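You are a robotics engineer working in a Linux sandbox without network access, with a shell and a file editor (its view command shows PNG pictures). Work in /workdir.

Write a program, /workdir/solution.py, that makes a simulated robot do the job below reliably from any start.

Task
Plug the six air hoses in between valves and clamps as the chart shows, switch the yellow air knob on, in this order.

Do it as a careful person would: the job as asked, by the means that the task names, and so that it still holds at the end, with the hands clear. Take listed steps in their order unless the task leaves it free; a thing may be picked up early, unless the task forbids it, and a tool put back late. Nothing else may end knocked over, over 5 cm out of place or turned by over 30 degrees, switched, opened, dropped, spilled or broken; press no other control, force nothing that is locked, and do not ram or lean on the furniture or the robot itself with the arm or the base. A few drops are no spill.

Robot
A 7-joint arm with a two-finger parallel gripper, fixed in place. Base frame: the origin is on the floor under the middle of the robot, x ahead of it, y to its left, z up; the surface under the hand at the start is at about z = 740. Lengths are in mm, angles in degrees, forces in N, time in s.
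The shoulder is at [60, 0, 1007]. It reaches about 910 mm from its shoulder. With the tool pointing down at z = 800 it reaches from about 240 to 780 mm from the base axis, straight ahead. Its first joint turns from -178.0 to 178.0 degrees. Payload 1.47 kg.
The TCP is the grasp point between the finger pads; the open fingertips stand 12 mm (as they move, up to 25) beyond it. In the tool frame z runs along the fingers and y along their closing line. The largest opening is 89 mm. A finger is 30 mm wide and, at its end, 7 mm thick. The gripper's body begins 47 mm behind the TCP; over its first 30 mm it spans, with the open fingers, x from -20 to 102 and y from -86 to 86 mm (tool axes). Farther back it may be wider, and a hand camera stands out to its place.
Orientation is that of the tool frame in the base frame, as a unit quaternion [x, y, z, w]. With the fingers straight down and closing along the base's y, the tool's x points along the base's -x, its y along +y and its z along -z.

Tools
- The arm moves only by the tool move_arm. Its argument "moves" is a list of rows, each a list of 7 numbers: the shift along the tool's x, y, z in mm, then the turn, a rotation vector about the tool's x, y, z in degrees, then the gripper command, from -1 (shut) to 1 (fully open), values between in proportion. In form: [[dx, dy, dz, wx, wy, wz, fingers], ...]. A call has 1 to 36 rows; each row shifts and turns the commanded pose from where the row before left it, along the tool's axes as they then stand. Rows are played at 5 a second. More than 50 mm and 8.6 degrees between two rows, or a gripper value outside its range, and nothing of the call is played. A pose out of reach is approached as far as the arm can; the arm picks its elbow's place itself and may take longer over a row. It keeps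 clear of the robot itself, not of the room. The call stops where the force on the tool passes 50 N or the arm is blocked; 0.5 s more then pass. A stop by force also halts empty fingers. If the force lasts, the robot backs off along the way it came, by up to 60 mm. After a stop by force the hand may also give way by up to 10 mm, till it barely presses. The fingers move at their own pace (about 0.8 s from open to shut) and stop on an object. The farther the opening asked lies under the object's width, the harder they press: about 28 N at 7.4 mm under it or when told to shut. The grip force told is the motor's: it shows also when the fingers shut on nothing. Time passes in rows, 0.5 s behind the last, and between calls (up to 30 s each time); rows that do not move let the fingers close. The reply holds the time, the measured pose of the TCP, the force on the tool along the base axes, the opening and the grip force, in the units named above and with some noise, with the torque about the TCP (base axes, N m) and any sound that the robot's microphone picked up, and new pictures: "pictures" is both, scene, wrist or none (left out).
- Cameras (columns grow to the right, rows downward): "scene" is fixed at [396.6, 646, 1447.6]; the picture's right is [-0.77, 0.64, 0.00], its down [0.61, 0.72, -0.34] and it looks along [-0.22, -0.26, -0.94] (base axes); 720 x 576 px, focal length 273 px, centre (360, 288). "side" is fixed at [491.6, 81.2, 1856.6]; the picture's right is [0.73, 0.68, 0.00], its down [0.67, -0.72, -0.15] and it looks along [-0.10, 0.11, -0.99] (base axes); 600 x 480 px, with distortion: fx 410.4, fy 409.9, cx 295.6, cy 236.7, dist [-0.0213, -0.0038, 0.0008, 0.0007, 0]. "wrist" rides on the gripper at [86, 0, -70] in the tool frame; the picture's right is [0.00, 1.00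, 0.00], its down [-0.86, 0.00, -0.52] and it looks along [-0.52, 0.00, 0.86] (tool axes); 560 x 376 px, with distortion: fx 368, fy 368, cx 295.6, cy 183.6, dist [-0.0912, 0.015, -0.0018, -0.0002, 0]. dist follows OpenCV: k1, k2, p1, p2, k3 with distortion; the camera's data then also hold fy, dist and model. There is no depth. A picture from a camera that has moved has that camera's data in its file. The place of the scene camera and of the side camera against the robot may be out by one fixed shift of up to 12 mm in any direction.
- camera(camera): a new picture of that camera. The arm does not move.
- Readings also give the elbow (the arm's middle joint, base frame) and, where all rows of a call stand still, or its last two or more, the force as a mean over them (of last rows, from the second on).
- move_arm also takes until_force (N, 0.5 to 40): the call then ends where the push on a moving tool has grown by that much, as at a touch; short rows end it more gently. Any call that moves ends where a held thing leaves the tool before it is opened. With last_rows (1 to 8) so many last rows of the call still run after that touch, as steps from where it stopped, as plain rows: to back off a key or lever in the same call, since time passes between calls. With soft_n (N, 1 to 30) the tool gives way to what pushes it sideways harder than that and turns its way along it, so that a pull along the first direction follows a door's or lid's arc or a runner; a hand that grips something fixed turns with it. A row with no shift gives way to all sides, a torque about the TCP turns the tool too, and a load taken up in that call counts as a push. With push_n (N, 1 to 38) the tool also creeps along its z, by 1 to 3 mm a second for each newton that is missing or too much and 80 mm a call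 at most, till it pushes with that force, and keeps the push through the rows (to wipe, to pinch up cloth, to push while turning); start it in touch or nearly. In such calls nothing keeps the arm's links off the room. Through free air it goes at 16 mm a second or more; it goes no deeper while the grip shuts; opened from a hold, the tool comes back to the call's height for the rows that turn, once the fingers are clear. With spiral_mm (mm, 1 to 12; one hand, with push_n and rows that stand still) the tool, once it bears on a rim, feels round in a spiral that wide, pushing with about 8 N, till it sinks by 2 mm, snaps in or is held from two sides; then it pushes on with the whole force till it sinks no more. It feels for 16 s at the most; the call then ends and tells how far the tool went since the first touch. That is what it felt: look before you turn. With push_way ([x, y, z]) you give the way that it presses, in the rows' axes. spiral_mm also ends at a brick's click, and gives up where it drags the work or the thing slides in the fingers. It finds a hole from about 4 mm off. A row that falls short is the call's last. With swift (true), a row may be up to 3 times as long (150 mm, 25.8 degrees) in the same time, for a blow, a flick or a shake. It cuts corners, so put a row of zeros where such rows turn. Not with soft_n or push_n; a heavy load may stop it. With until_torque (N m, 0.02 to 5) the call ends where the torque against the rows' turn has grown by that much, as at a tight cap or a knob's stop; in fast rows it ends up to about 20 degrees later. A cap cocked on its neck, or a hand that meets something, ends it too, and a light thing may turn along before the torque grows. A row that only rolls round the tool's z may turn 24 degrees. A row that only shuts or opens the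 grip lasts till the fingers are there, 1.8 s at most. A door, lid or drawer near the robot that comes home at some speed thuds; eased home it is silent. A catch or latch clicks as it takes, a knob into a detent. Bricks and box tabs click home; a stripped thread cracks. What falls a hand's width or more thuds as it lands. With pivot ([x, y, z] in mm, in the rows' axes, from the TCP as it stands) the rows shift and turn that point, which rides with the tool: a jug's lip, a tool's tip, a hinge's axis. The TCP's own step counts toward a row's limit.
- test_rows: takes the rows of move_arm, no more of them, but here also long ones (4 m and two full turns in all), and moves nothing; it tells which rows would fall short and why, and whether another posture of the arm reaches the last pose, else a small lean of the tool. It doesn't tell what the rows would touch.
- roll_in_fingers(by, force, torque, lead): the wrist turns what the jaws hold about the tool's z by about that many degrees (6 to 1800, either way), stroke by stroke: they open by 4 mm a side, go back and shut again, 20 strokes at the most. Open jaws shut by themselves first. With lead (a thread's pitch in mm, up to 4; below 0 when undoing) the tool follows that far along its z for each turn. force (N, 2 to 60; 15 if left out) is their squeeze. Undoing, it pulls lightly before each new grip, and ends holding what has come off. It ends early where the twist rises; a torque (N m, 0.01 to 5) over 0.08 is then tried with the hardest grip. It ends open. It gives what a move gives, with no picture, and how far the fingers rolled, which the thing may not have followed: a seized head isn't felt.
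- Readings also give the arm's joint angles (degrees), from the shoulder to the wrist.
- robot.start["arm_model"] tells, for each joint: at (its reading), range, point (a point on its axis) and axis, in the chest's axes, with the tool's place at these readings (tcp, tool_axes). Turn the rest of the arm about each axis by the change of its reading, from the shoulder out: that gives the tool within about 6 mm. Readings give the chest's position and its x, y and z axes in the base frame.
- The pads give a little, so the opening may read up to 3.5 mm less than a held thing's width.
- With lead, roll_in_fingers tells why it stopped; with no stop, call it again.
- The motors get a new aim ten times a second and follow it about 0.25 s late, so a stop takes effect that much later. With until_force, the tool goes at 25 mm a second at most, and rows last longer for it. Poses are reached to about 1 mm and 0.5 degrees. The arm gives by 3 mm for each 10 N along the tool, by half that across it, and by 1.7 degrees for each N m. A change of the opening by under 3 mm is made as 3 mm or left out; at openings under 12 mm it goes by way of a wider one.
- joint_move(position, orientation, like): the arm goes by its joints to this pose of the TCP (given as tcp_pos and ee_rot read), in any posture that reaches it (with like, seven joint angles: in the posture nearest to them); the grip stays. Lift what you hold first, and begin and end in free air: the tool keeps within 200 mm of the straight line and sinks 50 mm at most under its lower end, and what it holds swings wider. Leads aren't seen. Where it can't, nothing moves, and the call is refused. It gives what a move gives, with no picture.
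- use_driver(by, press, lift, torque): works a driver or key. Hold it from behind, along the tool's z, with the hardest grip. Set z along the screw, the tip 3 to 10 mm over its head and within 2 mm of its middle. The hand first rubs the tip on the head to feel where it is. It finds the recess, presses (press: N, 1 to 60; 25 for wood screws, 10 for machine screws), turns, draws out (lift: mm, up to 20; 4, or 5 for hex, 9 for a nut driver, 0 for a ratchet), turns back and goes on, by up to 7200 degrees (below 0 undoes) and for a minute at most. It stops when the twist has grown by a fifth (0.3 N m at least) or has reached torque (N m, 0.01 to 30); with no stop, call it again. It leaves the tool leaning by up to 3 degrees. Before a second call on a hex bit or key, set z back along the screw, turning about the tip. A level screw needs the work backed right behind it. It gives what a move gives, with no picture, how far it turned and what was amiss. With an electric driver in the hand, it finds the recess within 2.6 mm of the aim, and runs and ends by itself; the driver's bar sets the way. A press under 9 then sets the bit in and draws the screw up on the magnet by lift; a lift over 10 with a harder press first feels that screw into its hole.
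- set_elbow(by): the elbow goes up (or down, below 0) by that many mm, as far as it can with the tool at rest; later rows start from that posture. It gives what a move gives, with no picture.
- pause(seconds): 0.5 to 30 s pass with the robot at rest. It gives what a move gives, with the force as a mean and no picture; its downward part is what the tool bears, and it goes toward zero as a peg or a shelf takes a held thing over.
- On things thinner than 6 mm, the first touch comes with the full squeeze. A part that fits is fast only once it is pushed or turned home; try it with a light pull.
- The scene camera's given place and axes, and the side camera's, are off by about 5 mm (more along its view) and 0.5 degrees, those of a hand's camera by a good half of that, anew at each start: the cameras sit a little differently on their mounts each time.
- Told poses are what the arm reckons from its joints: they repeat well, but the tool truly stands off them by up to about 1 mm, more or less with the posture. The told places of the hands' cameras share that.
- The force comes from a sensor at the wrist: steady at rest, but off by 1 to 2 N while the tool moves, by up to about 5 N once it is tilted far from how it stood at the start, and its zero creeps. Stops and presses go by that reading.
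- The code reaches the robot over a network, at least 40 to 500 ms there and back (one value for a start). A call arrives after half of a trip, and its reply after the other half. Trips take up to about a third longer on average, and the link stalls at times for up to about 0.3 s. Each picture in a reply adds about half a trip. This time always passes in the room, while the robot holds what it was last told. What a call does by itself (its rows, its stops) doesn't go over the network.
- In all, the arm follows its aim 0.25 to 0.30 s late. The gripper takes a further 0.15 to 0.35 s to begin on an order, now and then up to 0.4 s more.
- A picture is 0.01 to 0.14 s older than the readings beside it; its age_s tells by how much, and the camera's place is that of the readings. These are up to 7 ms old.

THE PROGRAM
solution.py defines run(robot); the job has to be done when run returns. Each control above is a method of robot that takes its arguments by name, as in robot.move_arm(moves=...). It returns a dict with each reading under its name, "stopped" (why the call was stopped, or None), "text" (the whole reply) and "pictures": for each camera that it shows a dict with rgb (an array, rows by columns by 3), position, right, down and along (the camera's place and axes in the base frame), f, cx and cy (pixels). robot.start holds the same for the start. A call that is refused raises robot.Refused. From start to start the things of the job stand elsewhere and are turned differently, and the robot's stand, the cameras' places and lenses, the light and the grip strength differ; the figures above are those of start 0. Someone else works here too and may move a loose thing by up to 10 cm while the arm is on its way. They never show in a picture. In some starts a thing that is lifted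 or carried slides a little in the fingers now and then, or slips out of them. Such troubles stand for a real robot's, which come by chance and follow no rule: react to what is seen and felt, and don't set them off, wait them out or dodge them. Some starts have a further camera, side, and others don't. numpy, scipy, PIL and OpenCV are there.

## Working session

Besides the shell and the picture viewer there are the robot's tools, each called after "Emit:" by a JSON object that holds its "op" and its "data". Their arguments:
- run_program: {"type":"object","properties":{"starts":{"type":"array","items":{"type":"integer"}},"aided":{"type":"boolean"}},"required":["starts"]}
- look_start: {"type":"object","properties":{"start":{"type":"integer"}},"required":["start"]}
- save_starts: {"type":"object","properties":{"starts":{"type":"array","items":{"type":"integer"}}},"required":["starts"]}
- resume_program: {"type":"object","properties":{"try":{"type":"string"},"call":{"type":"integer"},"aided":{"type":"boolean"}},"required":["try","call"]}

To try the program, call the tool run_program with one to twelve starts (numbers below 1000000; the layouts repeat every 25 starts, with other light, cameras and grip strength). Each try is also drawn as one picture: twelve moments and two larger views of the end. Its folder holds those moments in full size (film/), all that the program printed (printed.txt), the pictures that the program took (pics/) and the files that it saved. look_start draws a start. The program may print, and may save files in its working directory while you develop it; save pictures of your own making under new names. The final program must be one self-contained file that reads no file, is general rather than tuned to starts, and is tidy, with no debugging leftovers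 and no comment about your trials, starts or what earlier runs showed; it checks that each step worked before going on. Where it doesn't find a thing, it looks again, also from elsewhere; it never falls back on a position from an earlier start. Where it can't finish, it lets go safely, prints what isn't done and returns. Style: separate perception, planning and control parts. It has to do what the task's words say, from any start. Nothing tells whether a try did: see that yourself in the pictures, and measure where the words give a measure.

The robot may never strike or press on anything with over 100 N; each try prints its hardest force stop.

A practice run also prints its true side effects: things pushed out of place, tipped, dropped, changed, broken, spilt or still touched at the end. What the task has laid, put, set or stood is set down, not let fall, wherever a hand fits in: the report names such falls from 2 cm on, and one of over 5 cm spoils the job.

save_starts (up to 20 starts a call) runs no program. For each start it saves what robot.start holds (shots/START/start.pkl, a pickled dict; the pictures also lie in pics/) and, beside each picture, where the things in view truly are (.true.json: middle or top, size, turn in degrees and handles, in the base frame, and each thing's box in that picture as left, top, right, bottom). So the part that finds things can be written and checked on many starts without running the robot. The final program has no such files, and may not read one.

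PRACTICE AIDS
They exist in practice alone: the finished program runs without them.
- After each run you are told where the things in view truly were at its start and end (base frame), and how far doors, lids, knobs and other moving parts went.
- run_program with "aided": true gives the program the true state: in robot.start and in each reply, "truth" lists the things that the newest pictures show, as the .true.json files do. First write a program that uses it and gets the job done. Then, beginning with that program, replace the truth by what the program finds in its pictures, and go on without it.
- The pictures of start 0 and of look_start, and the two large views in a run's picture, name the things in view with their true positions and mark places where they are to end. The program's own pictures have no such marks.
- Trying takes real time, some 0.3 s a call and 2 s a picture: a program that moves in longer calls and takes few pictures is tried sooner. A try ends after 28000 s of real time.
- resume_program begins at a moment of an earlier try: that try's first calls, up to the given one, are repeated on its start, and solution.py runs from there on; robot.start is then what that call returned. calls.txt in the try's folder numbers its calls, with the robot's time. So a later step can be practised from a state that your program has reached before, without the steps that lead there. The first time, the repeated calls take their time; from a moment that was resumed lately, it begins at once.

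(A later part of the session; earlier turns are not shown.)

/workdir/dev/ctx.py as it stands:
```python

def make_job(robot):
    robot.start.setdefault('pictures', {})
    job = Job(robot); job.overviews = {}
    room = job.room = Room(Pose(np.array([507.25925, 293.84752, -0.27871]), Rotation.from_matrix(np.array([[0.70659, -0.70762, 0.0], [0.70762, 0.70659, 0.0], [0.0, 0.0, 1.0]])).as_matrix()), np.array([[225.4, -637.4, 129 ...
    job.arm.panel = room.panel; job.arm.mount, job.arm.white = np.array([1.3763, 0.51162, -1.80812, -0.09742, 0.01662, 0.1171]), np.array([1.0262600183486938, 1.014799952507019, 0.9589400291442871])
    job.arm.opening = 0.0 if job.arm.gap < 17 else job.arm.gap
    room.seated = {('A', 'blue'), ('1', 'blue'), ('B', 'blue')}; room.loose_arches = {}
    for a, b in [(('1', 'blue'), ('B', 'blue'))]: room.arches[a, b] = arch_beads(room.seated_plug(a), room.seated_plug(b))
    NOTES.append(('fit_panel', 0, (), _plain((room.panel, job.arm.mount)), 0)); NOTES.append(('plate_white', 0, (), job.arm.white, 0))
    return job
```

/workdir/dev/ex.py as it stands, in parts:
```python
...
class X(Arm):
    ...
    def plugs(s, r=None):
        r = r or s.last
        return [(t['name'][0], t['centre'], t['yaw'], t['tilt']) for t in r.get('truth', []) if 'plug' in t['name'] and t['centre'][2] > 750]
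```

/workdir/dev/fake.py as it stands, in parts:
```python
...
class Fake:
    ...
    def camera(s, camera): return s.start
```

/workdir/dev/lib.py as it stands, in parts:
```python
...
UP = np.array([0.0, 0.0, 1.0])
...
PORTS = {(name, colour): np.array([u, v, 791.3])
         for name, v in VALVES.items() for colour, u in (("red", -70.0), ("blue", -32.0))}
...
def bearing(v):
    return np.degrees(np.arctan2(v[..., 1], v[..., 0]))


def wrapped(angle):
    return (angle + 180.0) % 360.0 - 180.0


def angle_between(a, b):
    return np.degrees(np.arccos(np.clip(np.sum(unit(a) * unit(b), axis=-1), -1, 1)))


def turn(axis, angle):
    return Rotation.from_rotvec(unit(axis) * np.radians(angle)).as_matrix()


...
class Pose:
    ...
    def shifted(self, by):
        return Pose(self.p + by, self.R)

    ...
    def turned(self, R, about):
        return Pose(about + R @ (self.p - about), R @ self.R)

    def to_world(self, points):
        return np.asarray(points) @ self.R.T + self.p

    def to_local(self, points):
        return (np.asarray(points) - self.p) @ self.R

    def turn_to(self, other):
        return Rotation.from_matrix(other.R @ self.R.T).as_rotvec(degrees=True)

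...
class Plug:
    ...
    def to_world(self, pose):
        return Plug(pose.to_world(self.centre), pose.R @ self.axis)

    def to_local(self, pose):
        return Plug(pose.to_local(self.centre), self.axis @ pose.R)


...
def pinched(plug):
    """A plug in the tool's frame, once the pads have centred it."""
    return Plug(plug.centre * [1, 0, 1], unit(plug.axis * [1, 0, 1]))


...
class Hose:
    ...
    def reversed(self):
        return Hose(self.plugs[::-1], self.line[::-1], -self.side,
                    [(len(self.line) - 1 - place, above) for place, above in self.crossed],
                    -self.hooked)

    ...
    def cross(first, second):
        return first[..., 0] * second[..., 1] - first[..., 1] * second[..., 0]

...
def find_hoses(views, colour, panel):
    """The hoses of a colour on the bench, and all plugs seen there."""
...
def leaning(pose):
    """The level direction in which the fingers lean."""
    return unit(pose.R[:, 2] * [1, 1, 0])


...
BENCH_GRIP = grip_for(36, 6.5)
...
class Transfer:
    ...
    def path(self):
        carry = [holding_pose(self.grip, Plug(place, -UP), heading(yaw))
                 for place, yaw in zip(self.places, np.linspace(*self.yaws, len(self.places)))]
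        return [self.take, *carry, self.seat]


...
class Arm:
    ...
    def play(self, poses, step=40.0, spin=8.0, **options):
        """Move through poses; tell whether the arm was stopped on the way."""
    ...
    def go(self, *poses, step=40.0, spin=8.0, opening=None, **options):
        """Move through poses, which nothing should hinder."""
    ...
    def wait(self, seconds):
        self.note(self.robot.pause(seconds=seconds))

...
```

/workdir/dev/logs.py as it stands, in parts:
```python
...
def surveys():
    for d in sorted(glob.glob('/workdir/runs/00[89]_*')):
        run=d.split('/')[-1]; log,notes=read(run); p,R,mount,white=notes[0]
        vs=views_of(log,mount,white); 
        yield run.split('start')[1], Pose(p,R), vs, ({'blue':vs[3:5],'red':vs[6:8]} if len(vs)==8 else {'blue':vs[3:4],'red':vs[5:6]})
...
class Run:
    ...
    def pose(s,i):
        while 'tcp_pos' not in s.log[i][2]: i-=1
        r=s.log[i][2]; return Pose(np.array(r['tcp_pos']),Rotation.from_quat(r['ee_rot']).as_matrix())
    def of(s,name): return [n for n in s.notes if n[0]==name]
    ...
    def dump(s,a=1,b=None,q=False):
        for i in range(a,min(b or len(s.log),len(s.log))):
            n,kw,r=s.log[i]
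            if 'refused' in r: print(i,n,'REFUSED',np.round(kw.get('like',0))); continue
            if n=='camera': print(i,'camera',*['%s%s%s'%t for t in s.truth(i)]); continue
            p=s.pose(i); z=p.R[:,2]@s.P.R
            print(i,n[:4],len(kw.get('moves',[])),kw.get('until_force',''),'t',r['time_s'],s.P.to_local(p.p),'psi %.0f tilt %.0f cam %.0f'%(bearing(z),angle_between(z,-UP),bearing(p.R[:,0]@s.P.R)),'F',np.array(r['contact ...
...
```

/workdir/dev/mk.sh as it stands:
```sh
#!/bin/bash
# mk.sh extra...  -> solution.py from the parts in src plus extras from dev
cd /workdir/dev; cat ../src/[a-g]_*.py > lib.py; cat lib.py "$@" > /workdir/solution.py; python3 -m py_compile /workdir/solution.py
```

View /workdir/tmp/a.png

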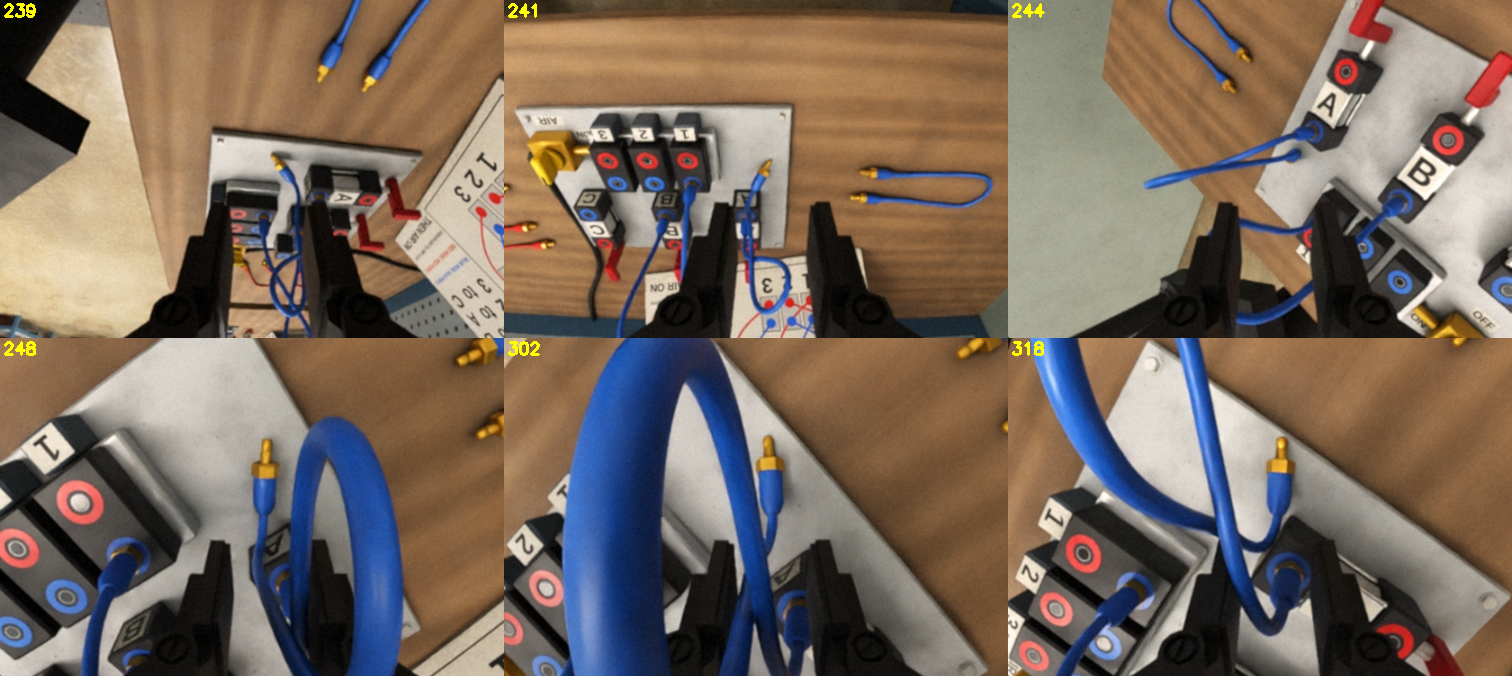

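```bash
cd /workdir/dev; cat > t25.py <<'EOF'
from logs import *
import glob,os
def lean(h):
    p=h.plugs[0]; nat=h.side*np.cross(UP,p.axis); d=h.line-p.centre
    return d.mean(0)@nat, -d.mean(0)@p.axis, d[-1]@nat, -d[-1]@p.axis
for d in sorted(glob.glob('/workdir/runs/02[67]_*')+glob.glob('/workdir/runs/03*')):
    r=Run(os.path.basename(d)); out=[]
    for n in r.of('plug_in_first'):
        pk=[m for m in r.of('plan_pick') if n[1]<=m[1]<=n[4] and m[3]]
        sp=[m for m in r.of('seat_plug') if n[1]<=m[1]<=n[4]]
        if not pk or not sp: continue
        take=pk[-1][3]; side=take.hose.side; seat=sp[0][2][4]; port=sp[0][2][2]
        g=[m for m in r.of('grasp') if n[1]<=m[1]<=n[4]][-1]; grip=pinched(g[3])
        pi=[i for i in range(g[4]-1,sp[0][1]) if r.log[i][0]=='pause'][0]; h=r.pose(pi).to_world(grip.centre)
        ts=[(np.array(t['centre'])-h,t['tilt']) for t in r.log[pi][2].get('truth',[]) if 'plug' in t['name'] and port[1] in t['name'] and t['centre'][2]>803]
        ts=[t for t in ts if 40<np.linalg.norm(t[0])<300]
        hang='%.0f r%.0f d%.0f t%.0f'%(-side*wrapped(bearing(ts[0][0])-bearing(seat.R[:,2])),np.hypot(*ts[0][0][:2]),-ts[0][0][2],ts[0][1]) if ts else '-'
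        f=[m for m in r.of('plan_transfer') if m[1]>=n[4]]; land=''
        if f and n[3] is None:
            p=f[0][2][1]; e=p.centre-r.P.to_world(PORTS[port]); land='L %.0f r%.0f t%.0f c%s'%(-side*wrapped(bearing(e)-bearing(seat.R[:,2])),np.hypot(*e[:2]),angle_between(p.axis,-UP),f[0][3] and round(f[0][3].cost))
        if r.name>='03': out.append('%s [%.0f %.0f %.0f %.0f] %s %s'%(port[0]+port[1][0],*lean(take.hose),hang,land))
    if out: print(r.name[4:],' | '.join(out))
EOF
python3 t25.py; cat > t26.py <<'EOF'
from logs import *
def lean(h):
    p=h.plugs[0]; nat=h.side*np.cross(UP,p.axis); return round((h.line.mean(0)-p.centre)@nat)
for name,P,vs,by in surveys():
    print(name,[[(lean(h),lean(h.reversed())) for h in find_hoses(v,c,P)[0]] for c,v in by.items()],flush=True)
EOF
python3 t26.py
```

```text
start10 1b [17 116 50 27] 63 r62 d135 t17 L 76 r64 t5 c110 | Ab [39 115 93 25] 65 r74 d132 t12 L 78 r79 t5 c119 | 1r [31 113 53 20] 55 r80 d140 t13 L 46 r66 t18 c187 | 2r [28 124 108 52] - L 78 r69 t7 c98 | Cb [30 118 85 32] 72 r79 d126 t11 L 73 r78 t6 c67 | 3r [20 120 78 38] 62 r82 d139 t11 L 73 r71 t8 c273
start11 1b [33 113 53 20] 66 r74 d134 t13 L 70 r65 t5 c95 | Ab [46 111 53 21] 81 r83 d152 t7 L 97 r87 t15 c58 | 1r [32 113 52 21] 66 r75 d133 t12 L 76 r68 t4 c145 | 2r [26 114 52 23] 71 r73 d131 t13 L 75 r73 t4 c91 | Cb [31 113 53 20] 70 r74 d130 t13 L 73 r77 t2 c66 | 3r [25 119 95 39] - L 74 r66 t8 c102
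start12 1b [31 113 52 20] 68 r74 d138 t13 L 79 r62 t5 c67 | Ab [35 116 95 28] 66 r77 d134 t12 L 77 r72 t3 c114 | 1r [28 114 52 23] 71 r70 d132 t14 L 80 r63 t8 c96 | 2r [26 119 90 37] 63 r74 d133 t13 L 71 r63 t9 c235 | Cb [34 117 75 28] 63 r77 d138 t13 L 69 r79 t1 c79 | 3r [40 116 100 28] - L 79 r69 t7 c97
start14 1b [28 114 54 22] 68 r82 d135 t11 L 71 r72 t7 c106 | Ab [21 117 53 27] 66 r72 d132 t13 L 75 r72 t3 c112 | 1r [25 118 93 36] 58 r73 d129 t12 L 67 r71 t7 c139 | 2r [33 118 93 34] 70 r74 d132 t13 L 80 r70 t7 c96 | Cb [23 115 52 24] 45 r50 d128 t21 L 65 r80 t4 c76 | 3r [39 115 90 26] - L 77 r68 t7 c279
start15 1b [34 115 93 27] 76 r74 d133 t12 L 75 r100 t9 c85 | Ab [31 117 91 31] 53 r75 d140 t13 L 69 r84 t4 c110 | 1r [28 118 83 32] - L 67 r71 t11 c104 | 2r [20 126 95 58] 58 r70 d123 t12 L 64 r65 t10 c109 | Cb [-5 117 -38 29] -2 r78 d150 t13 L 15 r77 t15 c150 | 3r [32 113 56 21] 75 r75 d132 t12 L 83 r59 t10 cNone
start16 1b [21 115 51 25] 72 r73 d129 t13 L 74 r72 t5 c96 | Ab [-26 100 76 64] -78 r52 d91 t28 L -66 r40 t39 cNone
start18 1b [28 115 53 25] 67 r73 d133 t13 L 77 r61 t7 c62 | Ab [36 111 54 18] 69 r74 d133 t13 L 73 r63 t7 c66 | 1r [17 125 72 48] 75 r75 d134 t12 L 80 r63 t6 c91 | 2r [23 120 87 40] 62 r75 d137 t13 L 69 r68 t7 c106 | Cb [32 110 50 14] 74 r74 d132 t13 L 76 r76 t3 c66 | 3r [34 117 94 32] - L 82 r72 t6 c101
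start19 1b [25 114 52 23] 65 r76 d134 t13 L 65 r67 t11 c80 | Ab [32 118 97 33] 71 r74 d133 t13 L 92 r79 t13 c66 | 1r [24 114 51 23] 73 r72 d131 t13 L 82 r81 t4 c90 | 2r [32 118 89 33] 72 r73 d132 t12 L 80 r69 t7 c87 | Cb [29 116 84 28] 67 r75 d135 t13 L 71 r78 t4 c69 | 3r [24 117 66 28] - L 79 r73 t6 c97
1 [[(30, 23), (25, 28), (14, 28)], [(34, 19), (28, 16), (27, 25)]]
13 [[(26, 33), (29, 26), (25, 17)], [(30, 23), (23, 18), (23, 29)]]
17 [[(25, 27), (31, 35), (24, 23)], [(28, 23), (6, 20), (23, 23)]]
8 [[(23, 28), (25, 18), (7, -6)], [(31, 22), (17, 18), (21, 30)]]
0 [[(24, 18), (19, 23), (21, 19)], [(24, 30), (34, 29), (25, 29)]]
15 [[(19, 25), (19, 25), (29, 30)], [(26, 26), (24, 30), (26, 31)]]
19 [[(22, 30), (28, 24), (23, 28)], [(27, 21), (25, 27), (23, 13)]]
2 [[(21, 22), (23, 34), (-2, 10)], [(31, 23), (26, 25), (26, 23)]]
20 [[(8, 14), (17, 32)], [(22, 21), (21, 33), (6, 23)]]
21 [[(17, 21), (31, 30), (27, 28)], [(28, 24), (32, 22), (17, 14)]]
22 [[(32, 28), (26, 26)], [(21, 22), (19, 34)]]
23 [[(20, 28), (27, 34)], [(19, 31), (21, 21), (17, 16)]]
24 [[(31, 29), (28, 34), (25, 27)], [(29, 21), (28, 26), (21, 20)]]
31 [[(33, 23), (32, 31), (30, 24)], [(20, 25), (25, 22)]]
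4 [[(22, 29), (27, 24), (24, 18)], [(27, 24), (29, 33)]]
9 [[(21, 22), (26, 24), (25, 33)], [(29, 22), (27, 33)]]
```

```bash
cd /workdir/dev; cat > x11.py <<'EOF'

def run(robot):
    job = make_job(robot); arm = job.arm; room = job.room; side = -1
    grip = BENCH_GRIP
    def hang(tag):
        arm.wait(3); out = []
        robot.camera(camera='scene')
        for k in range(3):
            arm.wait(0.5); h = arm.pose.to_world(grip.centre)
            ts = [(np.array(t['centre']) - h, t['tilt']) for t in arm.reply.get('truth', []) if 'blue hose plug' in t['name'] and t['centre'][2] > 803]
            ts = [t for t in ts if 30 < np.linalg.norm(t[0]) < 400]
            if ts: out.append('%.0f r%.0f d%.0f t%.0f' % (-side * wrapped(bearing(ts[0][0]) - bearing(arm.pose.R[:, 2])), np.hypot(*ts[0][0][:2]), -ts[0][0][2], ts[0][1]))
        print(tag, out)
    up = arm.pose.shifted(room.panel.R @ [-40, 130, 20])
    arm.go(up, step=20); hang('first')
    for angle in (45, 70, 90, 110):
        tilted = up.turned(turn(leaning(up), side * angle), up.p)
        arm.play([tilted], spin=5); arm.wait(1)
        print(np.round(np.linalg.norm(arm.pose.turn_to(tilted))), arm.joints.round(), (arm.pose.R @ grip.axis) @ np.cross(UP, leaning(up)))
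        arm.play([up], spin=5); hang(angle)
EOF
python3 resume.py 030_start16 123; ./mk.sh ctx.py x11.py tap.py; sed -n '122,125p' ../runs/030_start16/calls.txt
```

```text
seated {('1', 'blue'), ('B', 'blue')}
122 290.7 s joint_move
123 293.2 s joint_move
124 295.2 s move_arm
125 298.0 s pause
```

Emit:
{"op": "resume_program", "data": {"try": "030_start16", "call": 123, "aided": true}}

```text
start 16: the program ran to its end; ended at 376 s after 38 calls; force stops 0; side effects: hs blue3 b is still touched; picture: runs/031_start16/film.png
truly, at the start (base frame, mm): blue air hose middle [63.0, 528.0, 744.0]; blue hose plug middle [135.0, 438.0, 748.0], turned -73.0 degrees; blue hose plug middle [167.0, 478.0, 748.0], turned 6.0 degrees; blue air hose middle [173.0, 669.0, 744.0]; blue hose plug middle [223.0, 565.0, 748.0], turned -86.0 degrees; blue hose plug middle [263.0, 597.0, 748.0], turned 6.0 degrees; blue air hose middle [256.0, 654.0, 744.0]; blue hose plug middle [324.0, 556.0, 748.0], turned 33.0 degrees; blue hose plug middle [335.0, 607.0, 748.0], turned 46.0 degrees; red air hose middle [646.0, 28.0, 744.0]; red hose plug middle [545.0, 86.0, 748.0], turned 3.0 degrees; red hose plug middle [581.0, 124.0, 748.0], turned -84.0 degrees; red air hose middle [740.0, 119.0, 744.0]; red hose plug middle [627.0, 144.0, 748.0], turned 21.0 degrees; red hose plug middle [649.0, 191.0, 748.0], turned -66.0 degrees; red air hose middle [822.0, 213.0, 744.0]
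truly, at the end (base frame, mm): blue air hose middle [423.0, 388.0, 907.0]; blue hose plug middle [460.0, 389.0, 797.0], turned -118.0 degrees; blue hose plug middle [380.0, 377.0, 799.0], turned 118.0 degrees; blue air hose middle [172.0, 670.0, 744.0]; blue hose plug middle [223.0, 565.0, 748.0], turned -77.0 degrees; blue hose plug middle [262.0, 597.0, 748.0], turned -22.0 degrees; blue air hose middle [278.0, 505.0, 1217.0]; blue hose plug middle [271.0, 513.0, 1089.0], turned 23.0 degrees; blue hose plug middle [234.0, 550.0, 1179.0], turned 27.0 degrees; red air hose middle [646.0, 28.0, 744.0]; red hose plug middle [545.0, 86.0, 748.0], turned 3.0 degrees; red hose plug middle [581.0, 124.0, 748.0], turned -84.0 degrees; red air hose middle [740.0, 119.0, 744.0]; red hose plug middle [627.0, 144.0, 748.0], turned 21.0 degrees; red hose plug middle [649.0, 191.0, 748.0], turned -66.0 degrees; red air hose middle [822.0, 213.0, 744.0]
first ['-80 r52 d91 t28', '-80 r52 d91 t28', '-80 r52 d91 t28']
0.0 [  68.   37.   58.   54.  -87.  126. -138.] -0.7088012018679843
45 ['-79 r52 d90 t28', '-79 r52 d90 t28', '-79 r52 d90 t28']
1.0 [  80.   44.   44.   51. -100.  133. -158.] -0.9393537983184647
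70 ['-78 r52 d89 t29', '-78 r52 d89 t29', '-78 r52 d89 t29']
0.0 [  83.   45.   34.   58. -107.  135. -171.] -0.9999909645405122
90 ['-79 r52 d88 t28', '-79 r52 d88 t28', '-79 r52 d88 t28']
6.0 [ 100.   40.   -1.   68.  -92.  124. -176.] -0.9682232654377377
110 ['-76 r53 d88 t29', '-76 r53 d88 t29', '-76 r53 d88 t29']
real 151 cpu 1 robot 376 calls 39
```

```bash
cd /workdir/dev; cat > t27.py <<'EOF'
from logs import *
import glob,os,sys
rows=[]
for d in sorted(glob.glob('/workdir/runs/'+sys.argv[1])):
    r=Run(os.path.basename(d)); out=[]
    for n in r.of('place'):
        take,pl=n[2][2:4]
        f=[m for m in r.of('plan_transfer') if m[1]>=n[4]]
        if not f or n[3] is not None or not take.from_bench: continue
        side=take.hose.side; home=r.P.to_world(PORTS[pl.ports[0]]); psi=bearing(pl.seat.R[:,2])
        def pol(v): return -side*wrapped(bearing(v)-psi),np.hypot(*v[:2])
        p=f[0][2][1]
        rows.append((*pol(pl.aside)[:1],*pol(pl.landing.centre-home),*pol(p.centre-home),pl.cost,f[0][3].cost if f[0][3] else 999))
        if pl.ports[0] in(('3','red'),('C','red')) or rows[-1][-1]>150: print(r.name,pl.ports[0],side,round(bearing(pl.seat.R[:,2]@r.P.R)),np.round(rows[-1]),r.P.to_local(pl.landing.centre),r.P.to_local(p.centre))
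a=np.array(rows)
for k in np.unique(a[:,0].round()): 
    b=a[a[:,0].round()==k]; print(k,len(b),np.median(b,0),np.std(b,0))
EOF
python3 t27.py '030*'; python3 -c "
from logs import *
r=Run('030_start10')
k=[i for i,l in enumerate(r.log) if 'refused' in l[2]]; r.dump(k[0]-3,k[-1]+5,True)" | cut -c1-190
```

```text
030_start10 ('1', 'red') -1 15 [ 63.  63.  84.  46.  66. 190. 187.] [-52.5 130.2 773. ] [-37.9 106.1 773.1]
030_start10 ('3', 'red') -1 75 [108.  72.  80.  73.  71. 452. 273.] [-137.    -4.8  763. ] [-130.   -10.9  763.2]
030_start11 ('3', 'red') -1 90 [108.  72.  80.  74.  66. 237. 102.] [-145.9  -23.6  763. ] [-133.4  -29.5  763.3]
030_start12 ('2', 'red') -1 90 [108.  72.  80.  71.  63. 348. 235.] [-145.9   24.4  763. ] [-129.6   20.9  763.7]
030_start12 ('3', 'red') -1 90 [108.  72.  80.  79.  69. 220.  97.] [-145.9  -23.6  763. ] [-137.8  -35.3  762.8]
030_start14 ('3', 'red') -1 75 [108.  72.  80.  77.  68. 448. 279.] [-137.    -4.8  763. ] [-130.1  -16.   762.6]
030_start15 ('C', 'blue') 1 -15 [ 63.  63.  84.  15.  77. 110. 150.] [  50.5 -194.2  763. ] [  99.4 -150.9  774. ]
030_start15 ('3', 'red') -1 90 [108.  72.  80.  83.  59. 224. 999.] [-145.9  -23.6  763. ] [-128.8  -41.   762.6]
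030_start16 ('A', 'blue') -1 -15 [108.  72.  80. -66.  40. 158. 999.] [ 76.2 179.  763. ] [ 38.9  72.6 770.2]
030_start18 ('3', 'red') -1 75 [108.  72.  80.  82.  72. 269. 101.] [-137.    -4.8  763. ] [-136.3  -19.2  762.8]
030_start19 ('3', 'red') -1 90 [108.  72.  80.  79.  73. 221.  97.] [-145.9  -23.6  763. ] [-141.7  -33.5  763.1]
18.0 1 [18.  53.8 79.8 65.  67.5 82.6 79.5] [0. 0. 0. 0. 0. 0. 0.]
63.0 19 [ 63.   63.   84.   73.5  72.2 120.2  85.1] [ 0.   0.   0.  14.9  9.6 32.2 30.9]
108.0 22 [108.   72.2  79.8  75.6  69.2 171.6 109.5] [  0.    0.    0.   29.9   8.   88.7 255.6]
153.0 2 [153.   78.3  68.4  94.5  83.2 138.7  61.7] [0.  0.  0.  2.2 4.2 2.5 3.8]
326 camera b[ 32.   1. 799.]0 b[-32.  48. 800.]1 b[-33.   1. 800.]0 b[ 33. 112. 798.]1 r[-70.  48. 800.]1 r[102.  -0. 798.]1
327 join 0  t 802.9 [-324.2 -218.   831.5] psi -134 tilt 55 cam 2 F [-0.1  0.1 -0.3] gap 28.0   [  0  15  25 134 -57  76   2]
328 join 0  t 805.4 [-308.5  -76.4  743.1] psi -102 tilt 48 cam 89 F [ 0.1  0.1 -0.9] gap 28.0   [-16  29  60 152 -80  74 -18]
329 joint_move REFUSED [ -35.   46.   98.  169. -105.   76.  -37.]
330 joint_move REFUSED [-25.  37.  79. 160. -93.  75. -27.]
331 join 0  t 807.2 [-300.9  -32.9  737.3] psi -90 tilt 44 cam 105 F [-0.1  0.  -0.9] gap 28.0   [-18  31  67 156 -85  73 -23]
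332 joint_move REFUSED [-25.  37.  79. 160. -93.  75. -27.]
333 move 1  t 808.5 [-300.7  -33.2  737.3] psi -91 tilt 44 cam 105 F [ 0.   0.  -0.8] gap 28.0   [-18  31  67 156 -85  72 -23]
334 move 5 6 t 812.3 [-301.2   14.9  787.6] psi -90 tilt 44 cam 105 F [ 0.5  0.1 -0.3] gap 28.0   [-26  24  88 156 -69  74 -27]
335 join 0  t 813.7 [-240.2  121.   850.6] psi -84 tilt 40 cam 101 F [-0.  -0.1 -0.5] gap 28.0   [-11  24  91 140 -57  82 -29]
336 join 0  t 815.2 [-178.6  237.4  973.1] psi -79 tilt 23 cam 100 F [-0.1 -0.2 -0.6] gap 28.0   [ -7  13  93 116 -33  80 -48]
```

```bash
cd /workdir; wc -l src/*.py; cat dev/mk.sh; cat dev/ed.py; cat src/e_plans.py
```

```text
   291 src/a_geometry.py
   193 src/b_views.py
   364 src/c_things.py
   332 src/d_postures.py
   472 src/e_plans.py
   233 src/f_control.py
   442 src/g_job.py
  2327 total
#!/bin/bash
# mk.sh extra...  -> solution.py from the parts in src plus extras from dev
cd /workdir/dev; cat ../src/[a-g]_*.py > lib.py; cat lib.py "$@" > /workdir/solution.py; python3 -m py_compile /workdir/solution.py
def edit(p, *pairs):
    p='/workdir/src/'+p if '/' not in p else p
    s=open(p).read()
    for a,b in pairs:
        if isinstance(a,tuple):
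            i=s.index(a[0]); j=s.index(a[1],i) if a[1] else len(s); s=s[:i]+b+s[j:]
        else:
            assert s.count(a)==1,(p,a,s.count(a)); s=s.replace(a,b)
    open(p,'w').write(s)


def grip_for(slant, depth):
    """A plug as it lies in the fingers, slanting towards the camera's side.

    One corner of the fingertips reaches past the plug's axis by the depth; the other stays behind
    the collar's face, so that it clears the port.
    """
    s, c = np.sin(np.radians(slant)), np.cos(np.radians(slant))
    axis, under = np.array([s, 0, c]), np.array([-c, 0, s])
    corner = np.array([-15.0, 0, fingertip_z(PLUG_WIDTH)])
    return Plug(corner - depth * under - (3.5 - 30 * s) * axis, axis)


BENCH_GRIP = grip_for(36, 6.5)
FIRM_GRIP = grip_for(36, 11)
LOOSE_END_GRIPS = [(0.0, FIRM_GRIP), (4.0, grip_for(30, 11)), (4.0, grip_for(42, 11)),
                   (15.0, BENCH_GRIP)]
OPENING = 28.0
TWIST = 7.0
LIFT = 330.0
OWN_LEG = 12
SLACK_SPAN = 250.0
# Where a hose's free plug hangs, by the side on which it lay: (angle from the fingers' lean, reach).
USUAL_HANGS = {1: (-63.0, 66.0), -1: (63.0, 66.0)}


def holding_pose(grip, plug, forward):
    """The tool's pose that has a plug in this grip, with the fingers leaning forward past it."""
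    def axes(axis, beyond):
        beyond = unit(beyond - (beyond @ axis) * axis)
        return np.column_stack([axis, beyond, np.cross(axis, beyond)])

    R = axes(plug.axis, forward) @ axes(grip.axis, UP).T
    return Pose(plug.centre - R @ grip.centre, R)


def finger_room(pose, opening, beads):
    """How far the open fingers keep from the beads on their way down to a pose."""
    points = np.stack([pose.raised(height).to_local(beads[:, :3]) for height in (0, 6)])
    return (box_distance(points, finger_boxes(opening)) - beads[:, 3]).min()


def tangle_cost(hose):
    """How badly a hose may catch on others when it is lifted by its first plug.

    It comes free best when it lies on top nearest to its bend, and the crossed leg trails. Its own
    other leg stays hooked over the lifted one if it lies across that.
    """
    own = 90.0 * (hose.hooked > 0)
    if not hose.crossed:
        return own
    middle = len(hose.line) // 2
    above = min(hose.crossed, key=lambda crossing: abs(crossing[0] - middle))[1]
    if all(clearly > 0 for _, clearly in hose.crossed):
        return own + 5.0
    held_leg = np.mean([place for place, _ in hose.crossed]) < middle
    return own + 20.0 + 200.0 * (above < 0) + 100.0 * held_leg


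@dataclass
class Take:
    """A way to take a hose and lift it."""
    hose: Hose
    pose: Pose
    opening: float
    width: float
    from_bench: bool = True
    port: tuple = None
    top: Pose = None
    posture: np.ndarray = None

    def lead_in(self, room):
        hover = backed_off(self.pose, 50).raised(15 * self.from_bench)
        return [room.above(hover.raised(30)), hover]


def plan_lift(room, take, near):
    """Add to a take where it lifts the hose, and the posture; returns its cost and last posture."""
    if not np.isfinite(room.brushing([take.pose.raised(3)], take.opening)[0]):
        return None
    u, v, _ = room.panel.to_local((take.hose.line[0] + take.hose.line.mean(axis=0)) / 2)
    heights = [LIFT] if take.from_bench else [LIFT + 170, LIFT + 80, LIFT]
    for height, inward in itertools.product(heights, (0, 60, 120)):
        over = room.place(max(u, -90), v, take.pose.p[2] + height)
        take.top = Pose(over - inward * heading(bearing(over)), take.pose.R)
        found = best_posture(room, take.lead_in(room) + [take.pose, take.pose.raised(80), take.top],
                             near)
        if found:
            take.posture = found[1]
            return found[0] + 0.1 * inward, found[2]
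    return None


def plan_pick(room, ends, beads, near):
    """The best of some (cost, hose) to take by its first plug in the grip for plugging; or None."""
    options = []
    for cost, hose in ends:
        take = Take(hose, holding_pose(BENCH_GRIP, hose.plugs[0], -UP), OPENING, PLUG_WIDTH)
        if (tangle_cost(hose) < 10 and finger_room(take.pose, OPENING, beads) > 1
                and (lift := plan_lift(room, take, near))):
            options.append((cost + lift[0] + tangle_cost(hose), take))
    return min(options, key=lambda option: option[0])[1] if options else None


def pinch_pose(spot, towards, lean, bench):
    """Fingers round a spot, just over the bench, leaning this way with the camera on top."""
    s, c = np.sin(np.radians(lean)), np.cos(np.radians(lean))
    x, z = c * towards + s * UP, s * towards - c * UP
    height = spot[2] - bench - 1
    inward = min(15.0, height / (2 * s + 1e-6))
    held = [inward - 15, 0, fingertip_z(PLUG_WIDTH) - (height - inward * s) / c]
    R = np.column_stack([x, np.cross(z, x), z])
    return Pose(spot - R @ held, R)


def pinch_options(room, hose, beads):
    """Ways to take a hose by its first plug or leg: (cost, take, the plug if the leg were stiff)."""
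    plug, bench = hose.plugs[0], room.panel.p[2] + BENCH_Z
    spots = [(0.0, plug.at(-8), plug, PLUG_WIDTH)]
    for k in (3, 5, 7, 10, 13, 17):
        along = unit(hose.line[k - 1] - hose.line[k + 1])
        ahead = PLUG_TIP + k * HOSE_LENGTH / (len(hose.line) - 1)
        spots.append((25.0 + k, hose.line[k], Plug(hose.line[k] + ahead * along, along),
                      2 * HOSE_RADIUS))
    options = []
    for (cost, spot, stiff, width), skew, sense, lean in itertools.product(
            spots, (0, -20, 20, -35, 35), (1, -1), (0, 20, 35)):
        take = Take(hose, pinch_pose(spot, turn(UP, skew) @ stiff.axis * sense, lean, bench),
                    width + 11 + 0.45 * abs(skew), width)
        if (lean or not skew) and finger_room(take.pose, take.opening, beads) > 1:
            options.append((cost + 0.6 * abs(skew) + 0.2 * lean, take, stiff))
    return options


def stub_hose(plug, side=1):
    """A hose of which only one plug is known."""
    return Hose((plug,), plug.at(np.linspace(-PLUG_TIP, -50, 5)), side)


def stray_options(room, plug):
    """Ways to pinch a plug that lies or stands anyhow, or its hose: (cost, take, plug)."""
    hose, options = stub_hose(plug), []
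    leans = [(0, 0)] + list(itertools.product((20, 35, 50), HEADINGS[::2]))
    for (cost, station, width), (lean, angle), flip, aside in itertools.product(
            ((0, -9, PLUG_WIDTH), (25, -32, 2 * HOSE_RADIUS)), leans, (1, -1), (-9, 0, 9)):
        z = room.way(angle, lean)
        y = flip * unit(np.cross(z, plug.axis))
        R = np.column_stack([np.cross(y, z), y, z])
        pose = Pose(plug.at(station) - R @ [aside, 0, fingertip_z(width) - 6], R)
        if abs(z @ plug.axis) < 0.87 and abs(y[2]) < 0.4:
            options.append((cost + 0.3 * lean + abs(aside), Take(hose, pose, width + 12, width, False)))
    return [(cost + brushed, take, plug) for cost, take in options if np.isfinite(
        brushed := room.brushing([take.pose.raised(1.5), backed_off(take.pose, 30)], take.opening).max())]


# How a hose comes to lie when it is lowered by a plug: along that plug, and towards the other leg.
LAID_HOSE = along_line(np.array([[25.0, 0], [-100, 0], [-160, 10], [-185, 45], [-160, 80],
                                 [-100, 95], [25, 115]]), np.arange(0, 6.01, 0.1))


def laid_line(plug, side):
    angle = bearing(plug.axis)
    return plug.centre + LAID_HOSE @ [heading(angle), heading(angle + 90 * side)]


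def laying_places(room, hose, half, others):
    """Where to lay a hose's first plug so that it is easy to pick: (cost, plug), best first."""
    places = []
    for u, v, off in itertools.product(range(-100, 151, 25), range(225, 551, 25),
                                       (0, 20, -20, 40, -40, 60, -60, 80, -80)):
        centre = room.place(u, half * v, LYING_Z)
        plug = Plug(centre, heading(bearing(centre - SHOULDER) + off))
        line = laid_line(plug, hose.side)
        local = room.panel.to_local(line)
        margins = np.array([local[:, 0].min() - BENCH_FRONT + 20, local[-1, 0] - BENCH_FRONT - 30,
                            room.open_distance(line + 40 * UP).min()])
        if margins.min() < 30:
            continue
        apart = distance(line[:, None], others[:, :3]).min(axis=1, initial=100.0)
        if apart[:7].min() > 26:
            cost = (1.5 * np.sum(apart < 15) + 25 * (apart[-3:].min() < 30) + 0.15 * abs(off)
                    + 0.1 * abs(distance(centre[:2], SHOULDER[:2]) - 520)
                    + 0.2 * (not hose.untwisted) * np.maximum(100 - margins, 0).sum())
            places.append((cost, plug))
    return sorted(places, key=lambda place: place[0])


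def plan_laying(room, take, stiff, places, near):
    """How the hand sets down the plug of a take: (cost, poses, posture) or None.

    A hose that may hang askew is drawn sideways on the way, or it could stay standing as a loop.
    """
    grip = stiff.to_local(take.pose)
    for cost, plug in places[:200:4]:
        down, pick = (holding_pose(hold, plug, -UP) for hold in (grip, BENCH_GRIP))
        if take.from_bench:
            swing = turn(UP, bearing(plug.axis) - bearing(stiff.axis))
            down = take.pose.turned(swing, stiff.centre).shifted(plug.centre - stiff.centre)
        lowest = down.to_world(hand_points(take.width, 200)[0])[:, 2].min()
        down = down.raised(room.panel.p[2] + BENCH_Z + 1 - lowest)
        over = down.shifted(60 * take.hose.side * np.cross(UP, plug.axis) * (not take.hose.untwisted))
        way = [over.raised(LIFT), over.raised(70), down.raised(30), down]
        if room.reach_cost(way[0]) + room.reach_cost(pick) < 70 and np.isfinite(
                room.brushing([way[1], down.raised(3), pick.raised(3)], OPENING).sum()):
            found = best_posture(room, way, near)
            if found and best_posture(room, [pick, pick.raised(LIFT)], near):
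                return cost + found[0], way, found[1]
    return None


def plan_fetch(room, options, beads, half, near):
    """The best of some (cost, take, plug) to lay a hose on a half of the bench where it can be picked.

    Returns the take, and the poses and the posture for laying it down; or None.
    """
    plans, places = [], {}
    for cost, take, stiff in sorted(options, key=lambda option: option[0]):
        if plans and (len(plans) > 3 or cost > min(plan[0] for plan in plans) - 30):
            break
        lift = plan_lift(room, take, near)
        if lift is None:
            continue
        if id(take.hose) not in places:
            own = bench_beads([take.hose], take.hose.plugs)
            others = beads[distance(beads[:, None], own).min(axis=1) > 0.1]
            places[id(take.hose)] = laying_places(room, take.hose, half, others)
        laying = plan_laying(room, take, stiff, places[id(take.hose)], lift[1])
        if laying:
            plans.append((cost + lift[0] + laying[0], take, *laying[1:]))
    return min(plans, key=lambda plan: plan[0])[1:] if plans else None


def bench_beads(hoses, plugs):
    return np.vstack([np.empty((0, 4))] + [hose_beads(hose.line) for hose in hoses]
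                     + [plug_beads(plug) for plug in plugs])


def approach_costs(room, poses, beads=()):
    """For each pose at a plug, the cost of getting there and away again."""
    costs = room.brushing([pose.raised(2) for pose in poses], OPENING, beads)
    for k in np.nonzero(costs < 300)[0]:
        way = densified([poses[k], *room.way_out(poses[k])], 45)
        costs[k] = (max(costs[k], *room.brushing(way[1:], OPENING, beads))
                    + max(room.reach_cost(way[0]), room.reach_cost(way[-1])) / 2)
    return costs


def seating_options(room, grip, port, first=None):
    """Ways to put a plug into a port, given the hose's first port if that is in: (cost, pose)."""
    plug = room.seated_plug(port)
    own = arch_beads(room.seated_plug(first), plug)[:-OWN_LEG] if first else ()
    poses = [holding_pose(grip, plug, room.way(angle)) for angle in HEADINGS]
    twisted = sum(room.brushing([pose.turned(turn(UP, angle), plug.centre).raised(2)
                                 for pose in poses], PLUG_WIDTH) for angle in (TWIST, -TWIST))
    costs = approach_costs(room, poses, own)
    return [(cost, pose) for cost, other, pose in zip(costs, twisted, poses)
            if np.isfinite(cost + other)]


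def second_seatings(room, first, port, grips=LOOSE_END_GRIPS):
    """A hose's second port, and for each grip the ways to put its plug in."""
    return port, [(grip, [(cost + extra, seat)
                          for cost, seat in seating_options(room, grip, port, first)])
                  for extra, grip in grips]


def carrying_ways(room, plug, first, port):
    """The best ways round a hose's first port for its second plug: {angle swept: [(cost, places)]}."""
    anchor = room.seated_plug(first)
    ends = np.array([plug.centre, room.seated_plug(port).centre]) - anchor.centre
    start, shares, ways = bearing(ends[0]), np.linspace(0, 1, 13), {}
    short = wrapped(bearing(ends[1]) - start)
    sweeps = [sweep for sweep in (short, short - 360 * np.sign(short)) if abs(sweep) < 230]
    for sweep, out, up in itertools.product(sweeps, (0, 35, 70, -35), (55, 110, 170, 230)):
        radii = np.linspace(*np.hypot(*ends.T[:2]), len(shares)) + out * np.sin(np.pi * shares)
        if not out or 55 < radii[len(radii) // 2] <= radii.max() < 225:
            heights = np.sqrt(np.clip(SLACK_SPAN ** 2 - radii ** 2, 55 ** 2, up ** 2))
            places = [anchor.centre + radius * heading(start + share * sweep) + height * UP
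                      for share, radius, height in zip(shares, radii, heights)]
            pressed = max(room.pressing(anchor, Plug(place, -UP)) for place in places)
            cost = 0.7 * pressed + 0.1 * (abs(out) + up) + 0.2 * abs(sweep)
            ways.setdefault(sweep, []).append((cost, places))
    return {sweep: sorted(found, key=lambda way: way[0])[:6] for sweep, found in ways.items()}


@dataclass(eq=False)
class Transfer:
    """A way to bring a hose's loose plug to its port."""
    cost: float
    grip: Plug
    take: Pose
    seat: Pose
    places: list
    yaws: tuple
    posture: np.ndarray = None

    def path(self):
        carry = [holding_pose(self.grip, Plug(place, -UP), heading(yaw))
                 for place, yaw in zip(self.places, np.linspace(*self.yaws, len(self.places)))]
        return [self.take, *carry, self.seat]


def transfer_options(room, plug, first, grip, seatings, ways):
    """Transfers in one grip, in groups that differ only in their way through the air.

    Twisting the hose or turning the hand far costs extra.
    """
    own = arch_beads(room.seated_plug(first), plug)[:-OWN_LEG]
    tilt = turn(np.cross(-UP, plug.axis), angle_between(-UP, plug.axis))
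    takes = [holding_pose(grip, plug, tilt @ heading(yaw)) for yaw in HEADINGS]
    groups = []
    for cost, take, yaw in zip(approach_costs(room, takes, own), takes, HEADINGS):
        for (extra, seat), sweep in itertools.product(seatings, ways):
            twist = wrapped(bearing(seat.R[:, 2]) - yaw - sweep)
            total = cost + extra + 0.2 * max(abs(twist) - 45, 0) + 0.1 * abs(sweep + twist)
            if np.isfinite(total):
                groups.append([Transfer(total + detour, grip, take, seat, places,
                                        (yaw, yaw + sweep + twist)) for detour, places in ways[sweep]])
    return groups


def plan_transfer(room, plug, first, seatings, near, limit=600.0, patience=60):
    """The best transfer for a loose plug, given the port and each grip's seatings; or None."""
    port, by_grip = seatings
    ways, best = carrying_ways(room, plug, first, port), None
    groups = [group for grip, seats in by_grip
              for group in transfer_options(room, plug, first, grip, seats, ways)]
    for group in sorted(groups, key=lambda group: group[0].cost)[:patience]:
        if group[0].cost + 20 > limit:
            break
        for option in group:
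            brushed = room.brushing(densified(option.path(), 60)[1:-1], PLUG_WIDTH).max()
            option.cost += brushed
            if brushed < 5:
                break
        option = min(group[:group.index(option) + 1], key=lambda other: other.cost)
        path = room.way_out(option.take)[::-1] + option.path() + room.way_out(option.seat)
        found = best_posture(room, path, near) if option.cost + 20 < limit else None
        if found and option.cost + found[0] / 3 < limit:
            option.cost, option.posture = option.cost + found[0] / 3, found[1]
            best, limit = option, option.cost
    return best


@dataclass
class Placing:
    """A way to put in a hose's first plug.

    The hose comes down a little aside, so that its free plug touches open ground and is then
    dragged to where it stands.
    """
    cost: float
    ports: tuple
    seat: Pose
    aside: np.ndarray
    landing: Plug
    posture: np.ndarray = None

    def way_in(self, room):
        over = self.seat.shifted(self.aside)
        return [room.above(over.raised(360)), over.raised(240), over.raised(70), self.seat.raised(50)]


def landing_cost(room, spots):
    """How likely a plug that comes down at one of these spots is to be out of the hand's reach."""
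    u, v, _ = room.panel.to_local(spots).T
    tall = [box for box in PANEL_PARTS if box[5] > 760] + [CLAMP_ROW]
    space = np.minimum.reduce([box_distance(np.column_stack([u, v, 0 * u + 765]), tall),
                               u - BENCH_FRONT, CHART_FOOT - u])
    return 250 * ramp(space, 34, 0).mean()


def placing_for(room, ports, seat, hang):
    """The placing that goes with a way to seat the first plug and with how its hose hangs."""
    held, angle = room.seated_plug(ports[0]), bearing(seat.R[:, 2]) + hang[0]
    spots = np.array([held.centre + share * hang[1] * heading(angle + off)
                      for share in (1, 0.82, 1.18) for off in (0, -22, 22)])
    cost, off = min((landing_cost(room, spots + 18 * heading(angle + off)) + 0.1 * abs(off), off)
                    for off in (0, 45, -45, 90, -90))
    u, v, _ = room.panel.to_local(spots[0] + 18 * heading(angle + off))
    floor = 750 if box_distance(np.array([u, v, 745]), PANEL_PARTS[:1]) < 0 else BENCH_Z
    placing = Placing(cost, ports, seat, 32 * heading(angle + off),
                      Plug(room.place(u, v, floor + PLUG_TIP), -UP))
    placing.cost += (room.brushing(densified(placing.way_in(room)[1:], 50), PLUG_WIDTH).max()
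                     + 0.5 * room.pressing(held, placing.landing))
    return placing


def plan_placings(room, ports, grip, hangs, near):
    """The best placing for each of some ways in which the hose may hang, under the same keys."""
    options, seconds, best = [], {}, {}
    for order in (ports, ports[::-1]):
        seconds[order] = second_seatings(room, *order, LOOSE_END_GRIPS[:1])
        for (cost, seat), key in itertools.product(seating_options(room, grip, order[0]), hangs):
            placing = placing_for(room, order, seat, hangs[key])
            placing.cost += cost
            options.append((key, placing))
    for key, placing in sorted(options, key=lambda option: option[1].cost)[:24]:
        limit = min([other.cost + 80 * (its != key) for its, other in best.items()], default=500)
        path = placing.way_in(room) + [placing.seat] + room.way_out(placing.seat)
        if placing.cost + 50 < limit and (found := best_posture(room, path, near)):
            rest = plan_transfer(room, placing.landing, placing.ports[0], seconds[placing.ports],
                                 found[2], limit - placing.cost, 15)
            if rest:
                placing.cost, placing.posture = placing.cost + rest.cost, found[1]
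                best[key] = placing
    return best


def hiding_place(room, port):
    """Where the loose plug of a port's hose would be hardest to see."""
    spots = [room.seated_plug(port).centre + 95 * heading(angle) - 25 * UP for angle in HEADINGS]
    return Plug(max(spots, key=lambda spot: landing_cost(
        room, spot + np.array([30 * heading(angle) for angle in HEADINGS]))), -UP)


def plan_replugging(room, ports, first, near):
    """How to pull out a hose's first plug and place it anew, turned: (take, placing) or None."""
    plug, arch = room.seated_plug(first), room.loose_arches[first]
    poses = [holding_pose(FIRM_GRIP, plug, room.way(angle)) for angle in HEADINGS]
    costs, loose = approach_costs(room, poses, arch[OWN_LEG:]), arch[-1, :3] - plug.centre
    takes = {}
    for k in np.argsort(costs)[:np.isfinite(costs).sum()]:
        take = Take(stub_hose(plug), poses[k], OPENING, PLUG_WIDTH, False, first)
        if len(takes) < 4 and plan_lift(room, take, near):
            takes[k] = take
    hangs = {k: (bearing(loose) - bearing(poses[k].R[:, 2]), np.clip(np.hypot(*loose[:2]), 66, 120))
             for k in takes}
    emptied = copy.deepcopy(room)
    emptied.unseat(first)
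    placings = plan_placings(emptied, ports, FIRM_GRIP, hangs, near)
    best = min(placings, key=lambda k: costs[k] + placings[k].cost, default=None)
    return None if best is None else (takes[best], placings[best])


def plan_order(chart):
    """The pairs of ports by the hoses' names, in an order that keeps the later ports within reach.

    The middle clamp comes first, and a blue hose before the longer red one that arches past it.
    """
    links = sorted(chart.items(), key=lambda link: (abs(CLAMPS[link[1]]), -CLAMPS[link[1]]))
    return {f"the {colour} hose {valve}-{clamp}": ((valve, colour), (clamp, colour))
            for group in (links[:2], links[2:]) for colour in ("blue", "red")
            for valve, clamp in group}


def plan_exits(room, pose, opening):
    """Ways from a plug into open air that differ in where they rise, the clearest first."""
    exits = []
    for back, aside in itertools.product((70, 120, 170), (0, 40, -40)):
        out = backed_off(pose, back).shifted(aside * pose.R[:, 1])
        way = [backed_off(pose, 40), out, room.above(out)]
        cost = (room.brushing(densified(way, 45), opening).max() + room.reach_cost(out) / 2
                + 0.3 * (back + abs(aside)))
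        exits.append((cost, way))
    return [way for cost, way in sorted(exits, key=lambda way: way[0]) if np.isfinite(cost)]


def plan_knob(room, angle, near):
    """Poses that hold the knob's handle and turn it from an angle to on: (poses, posture) or None."""
    top, options = room.panel.to_world(KNOB), []
    for flip, lean in itertools.product((0, 180), (0, 15, -15, 30, -30)):
        upright = pinch_pose(top - 7 * UP, room.way(angle + flip), 0, top[2] - 15)
        hold = upright.turned(turn(upright.R[:, 1], lean), top - 7 * UP)
        poses = [hold.turned(turn(UP, part), top) for part in np.linspace(0, 93 - angle, 8)]
        ends = [room.above(pose.raised(40)) for pose in (poses[0], poses[-1])]
        brushed = room.brushing([pose.raised(z) for pose in poses for z in (25, 80)], OPENING).max()
        found = best_posture(room, [ends[0], *poses, ends[1]], near)
        if found:
            options.append((brushed + 0.3 * abs(lean) + found[0], poses, found[1]))
    return min(options, key=lambda option: option[0])[1:] if options else None
```

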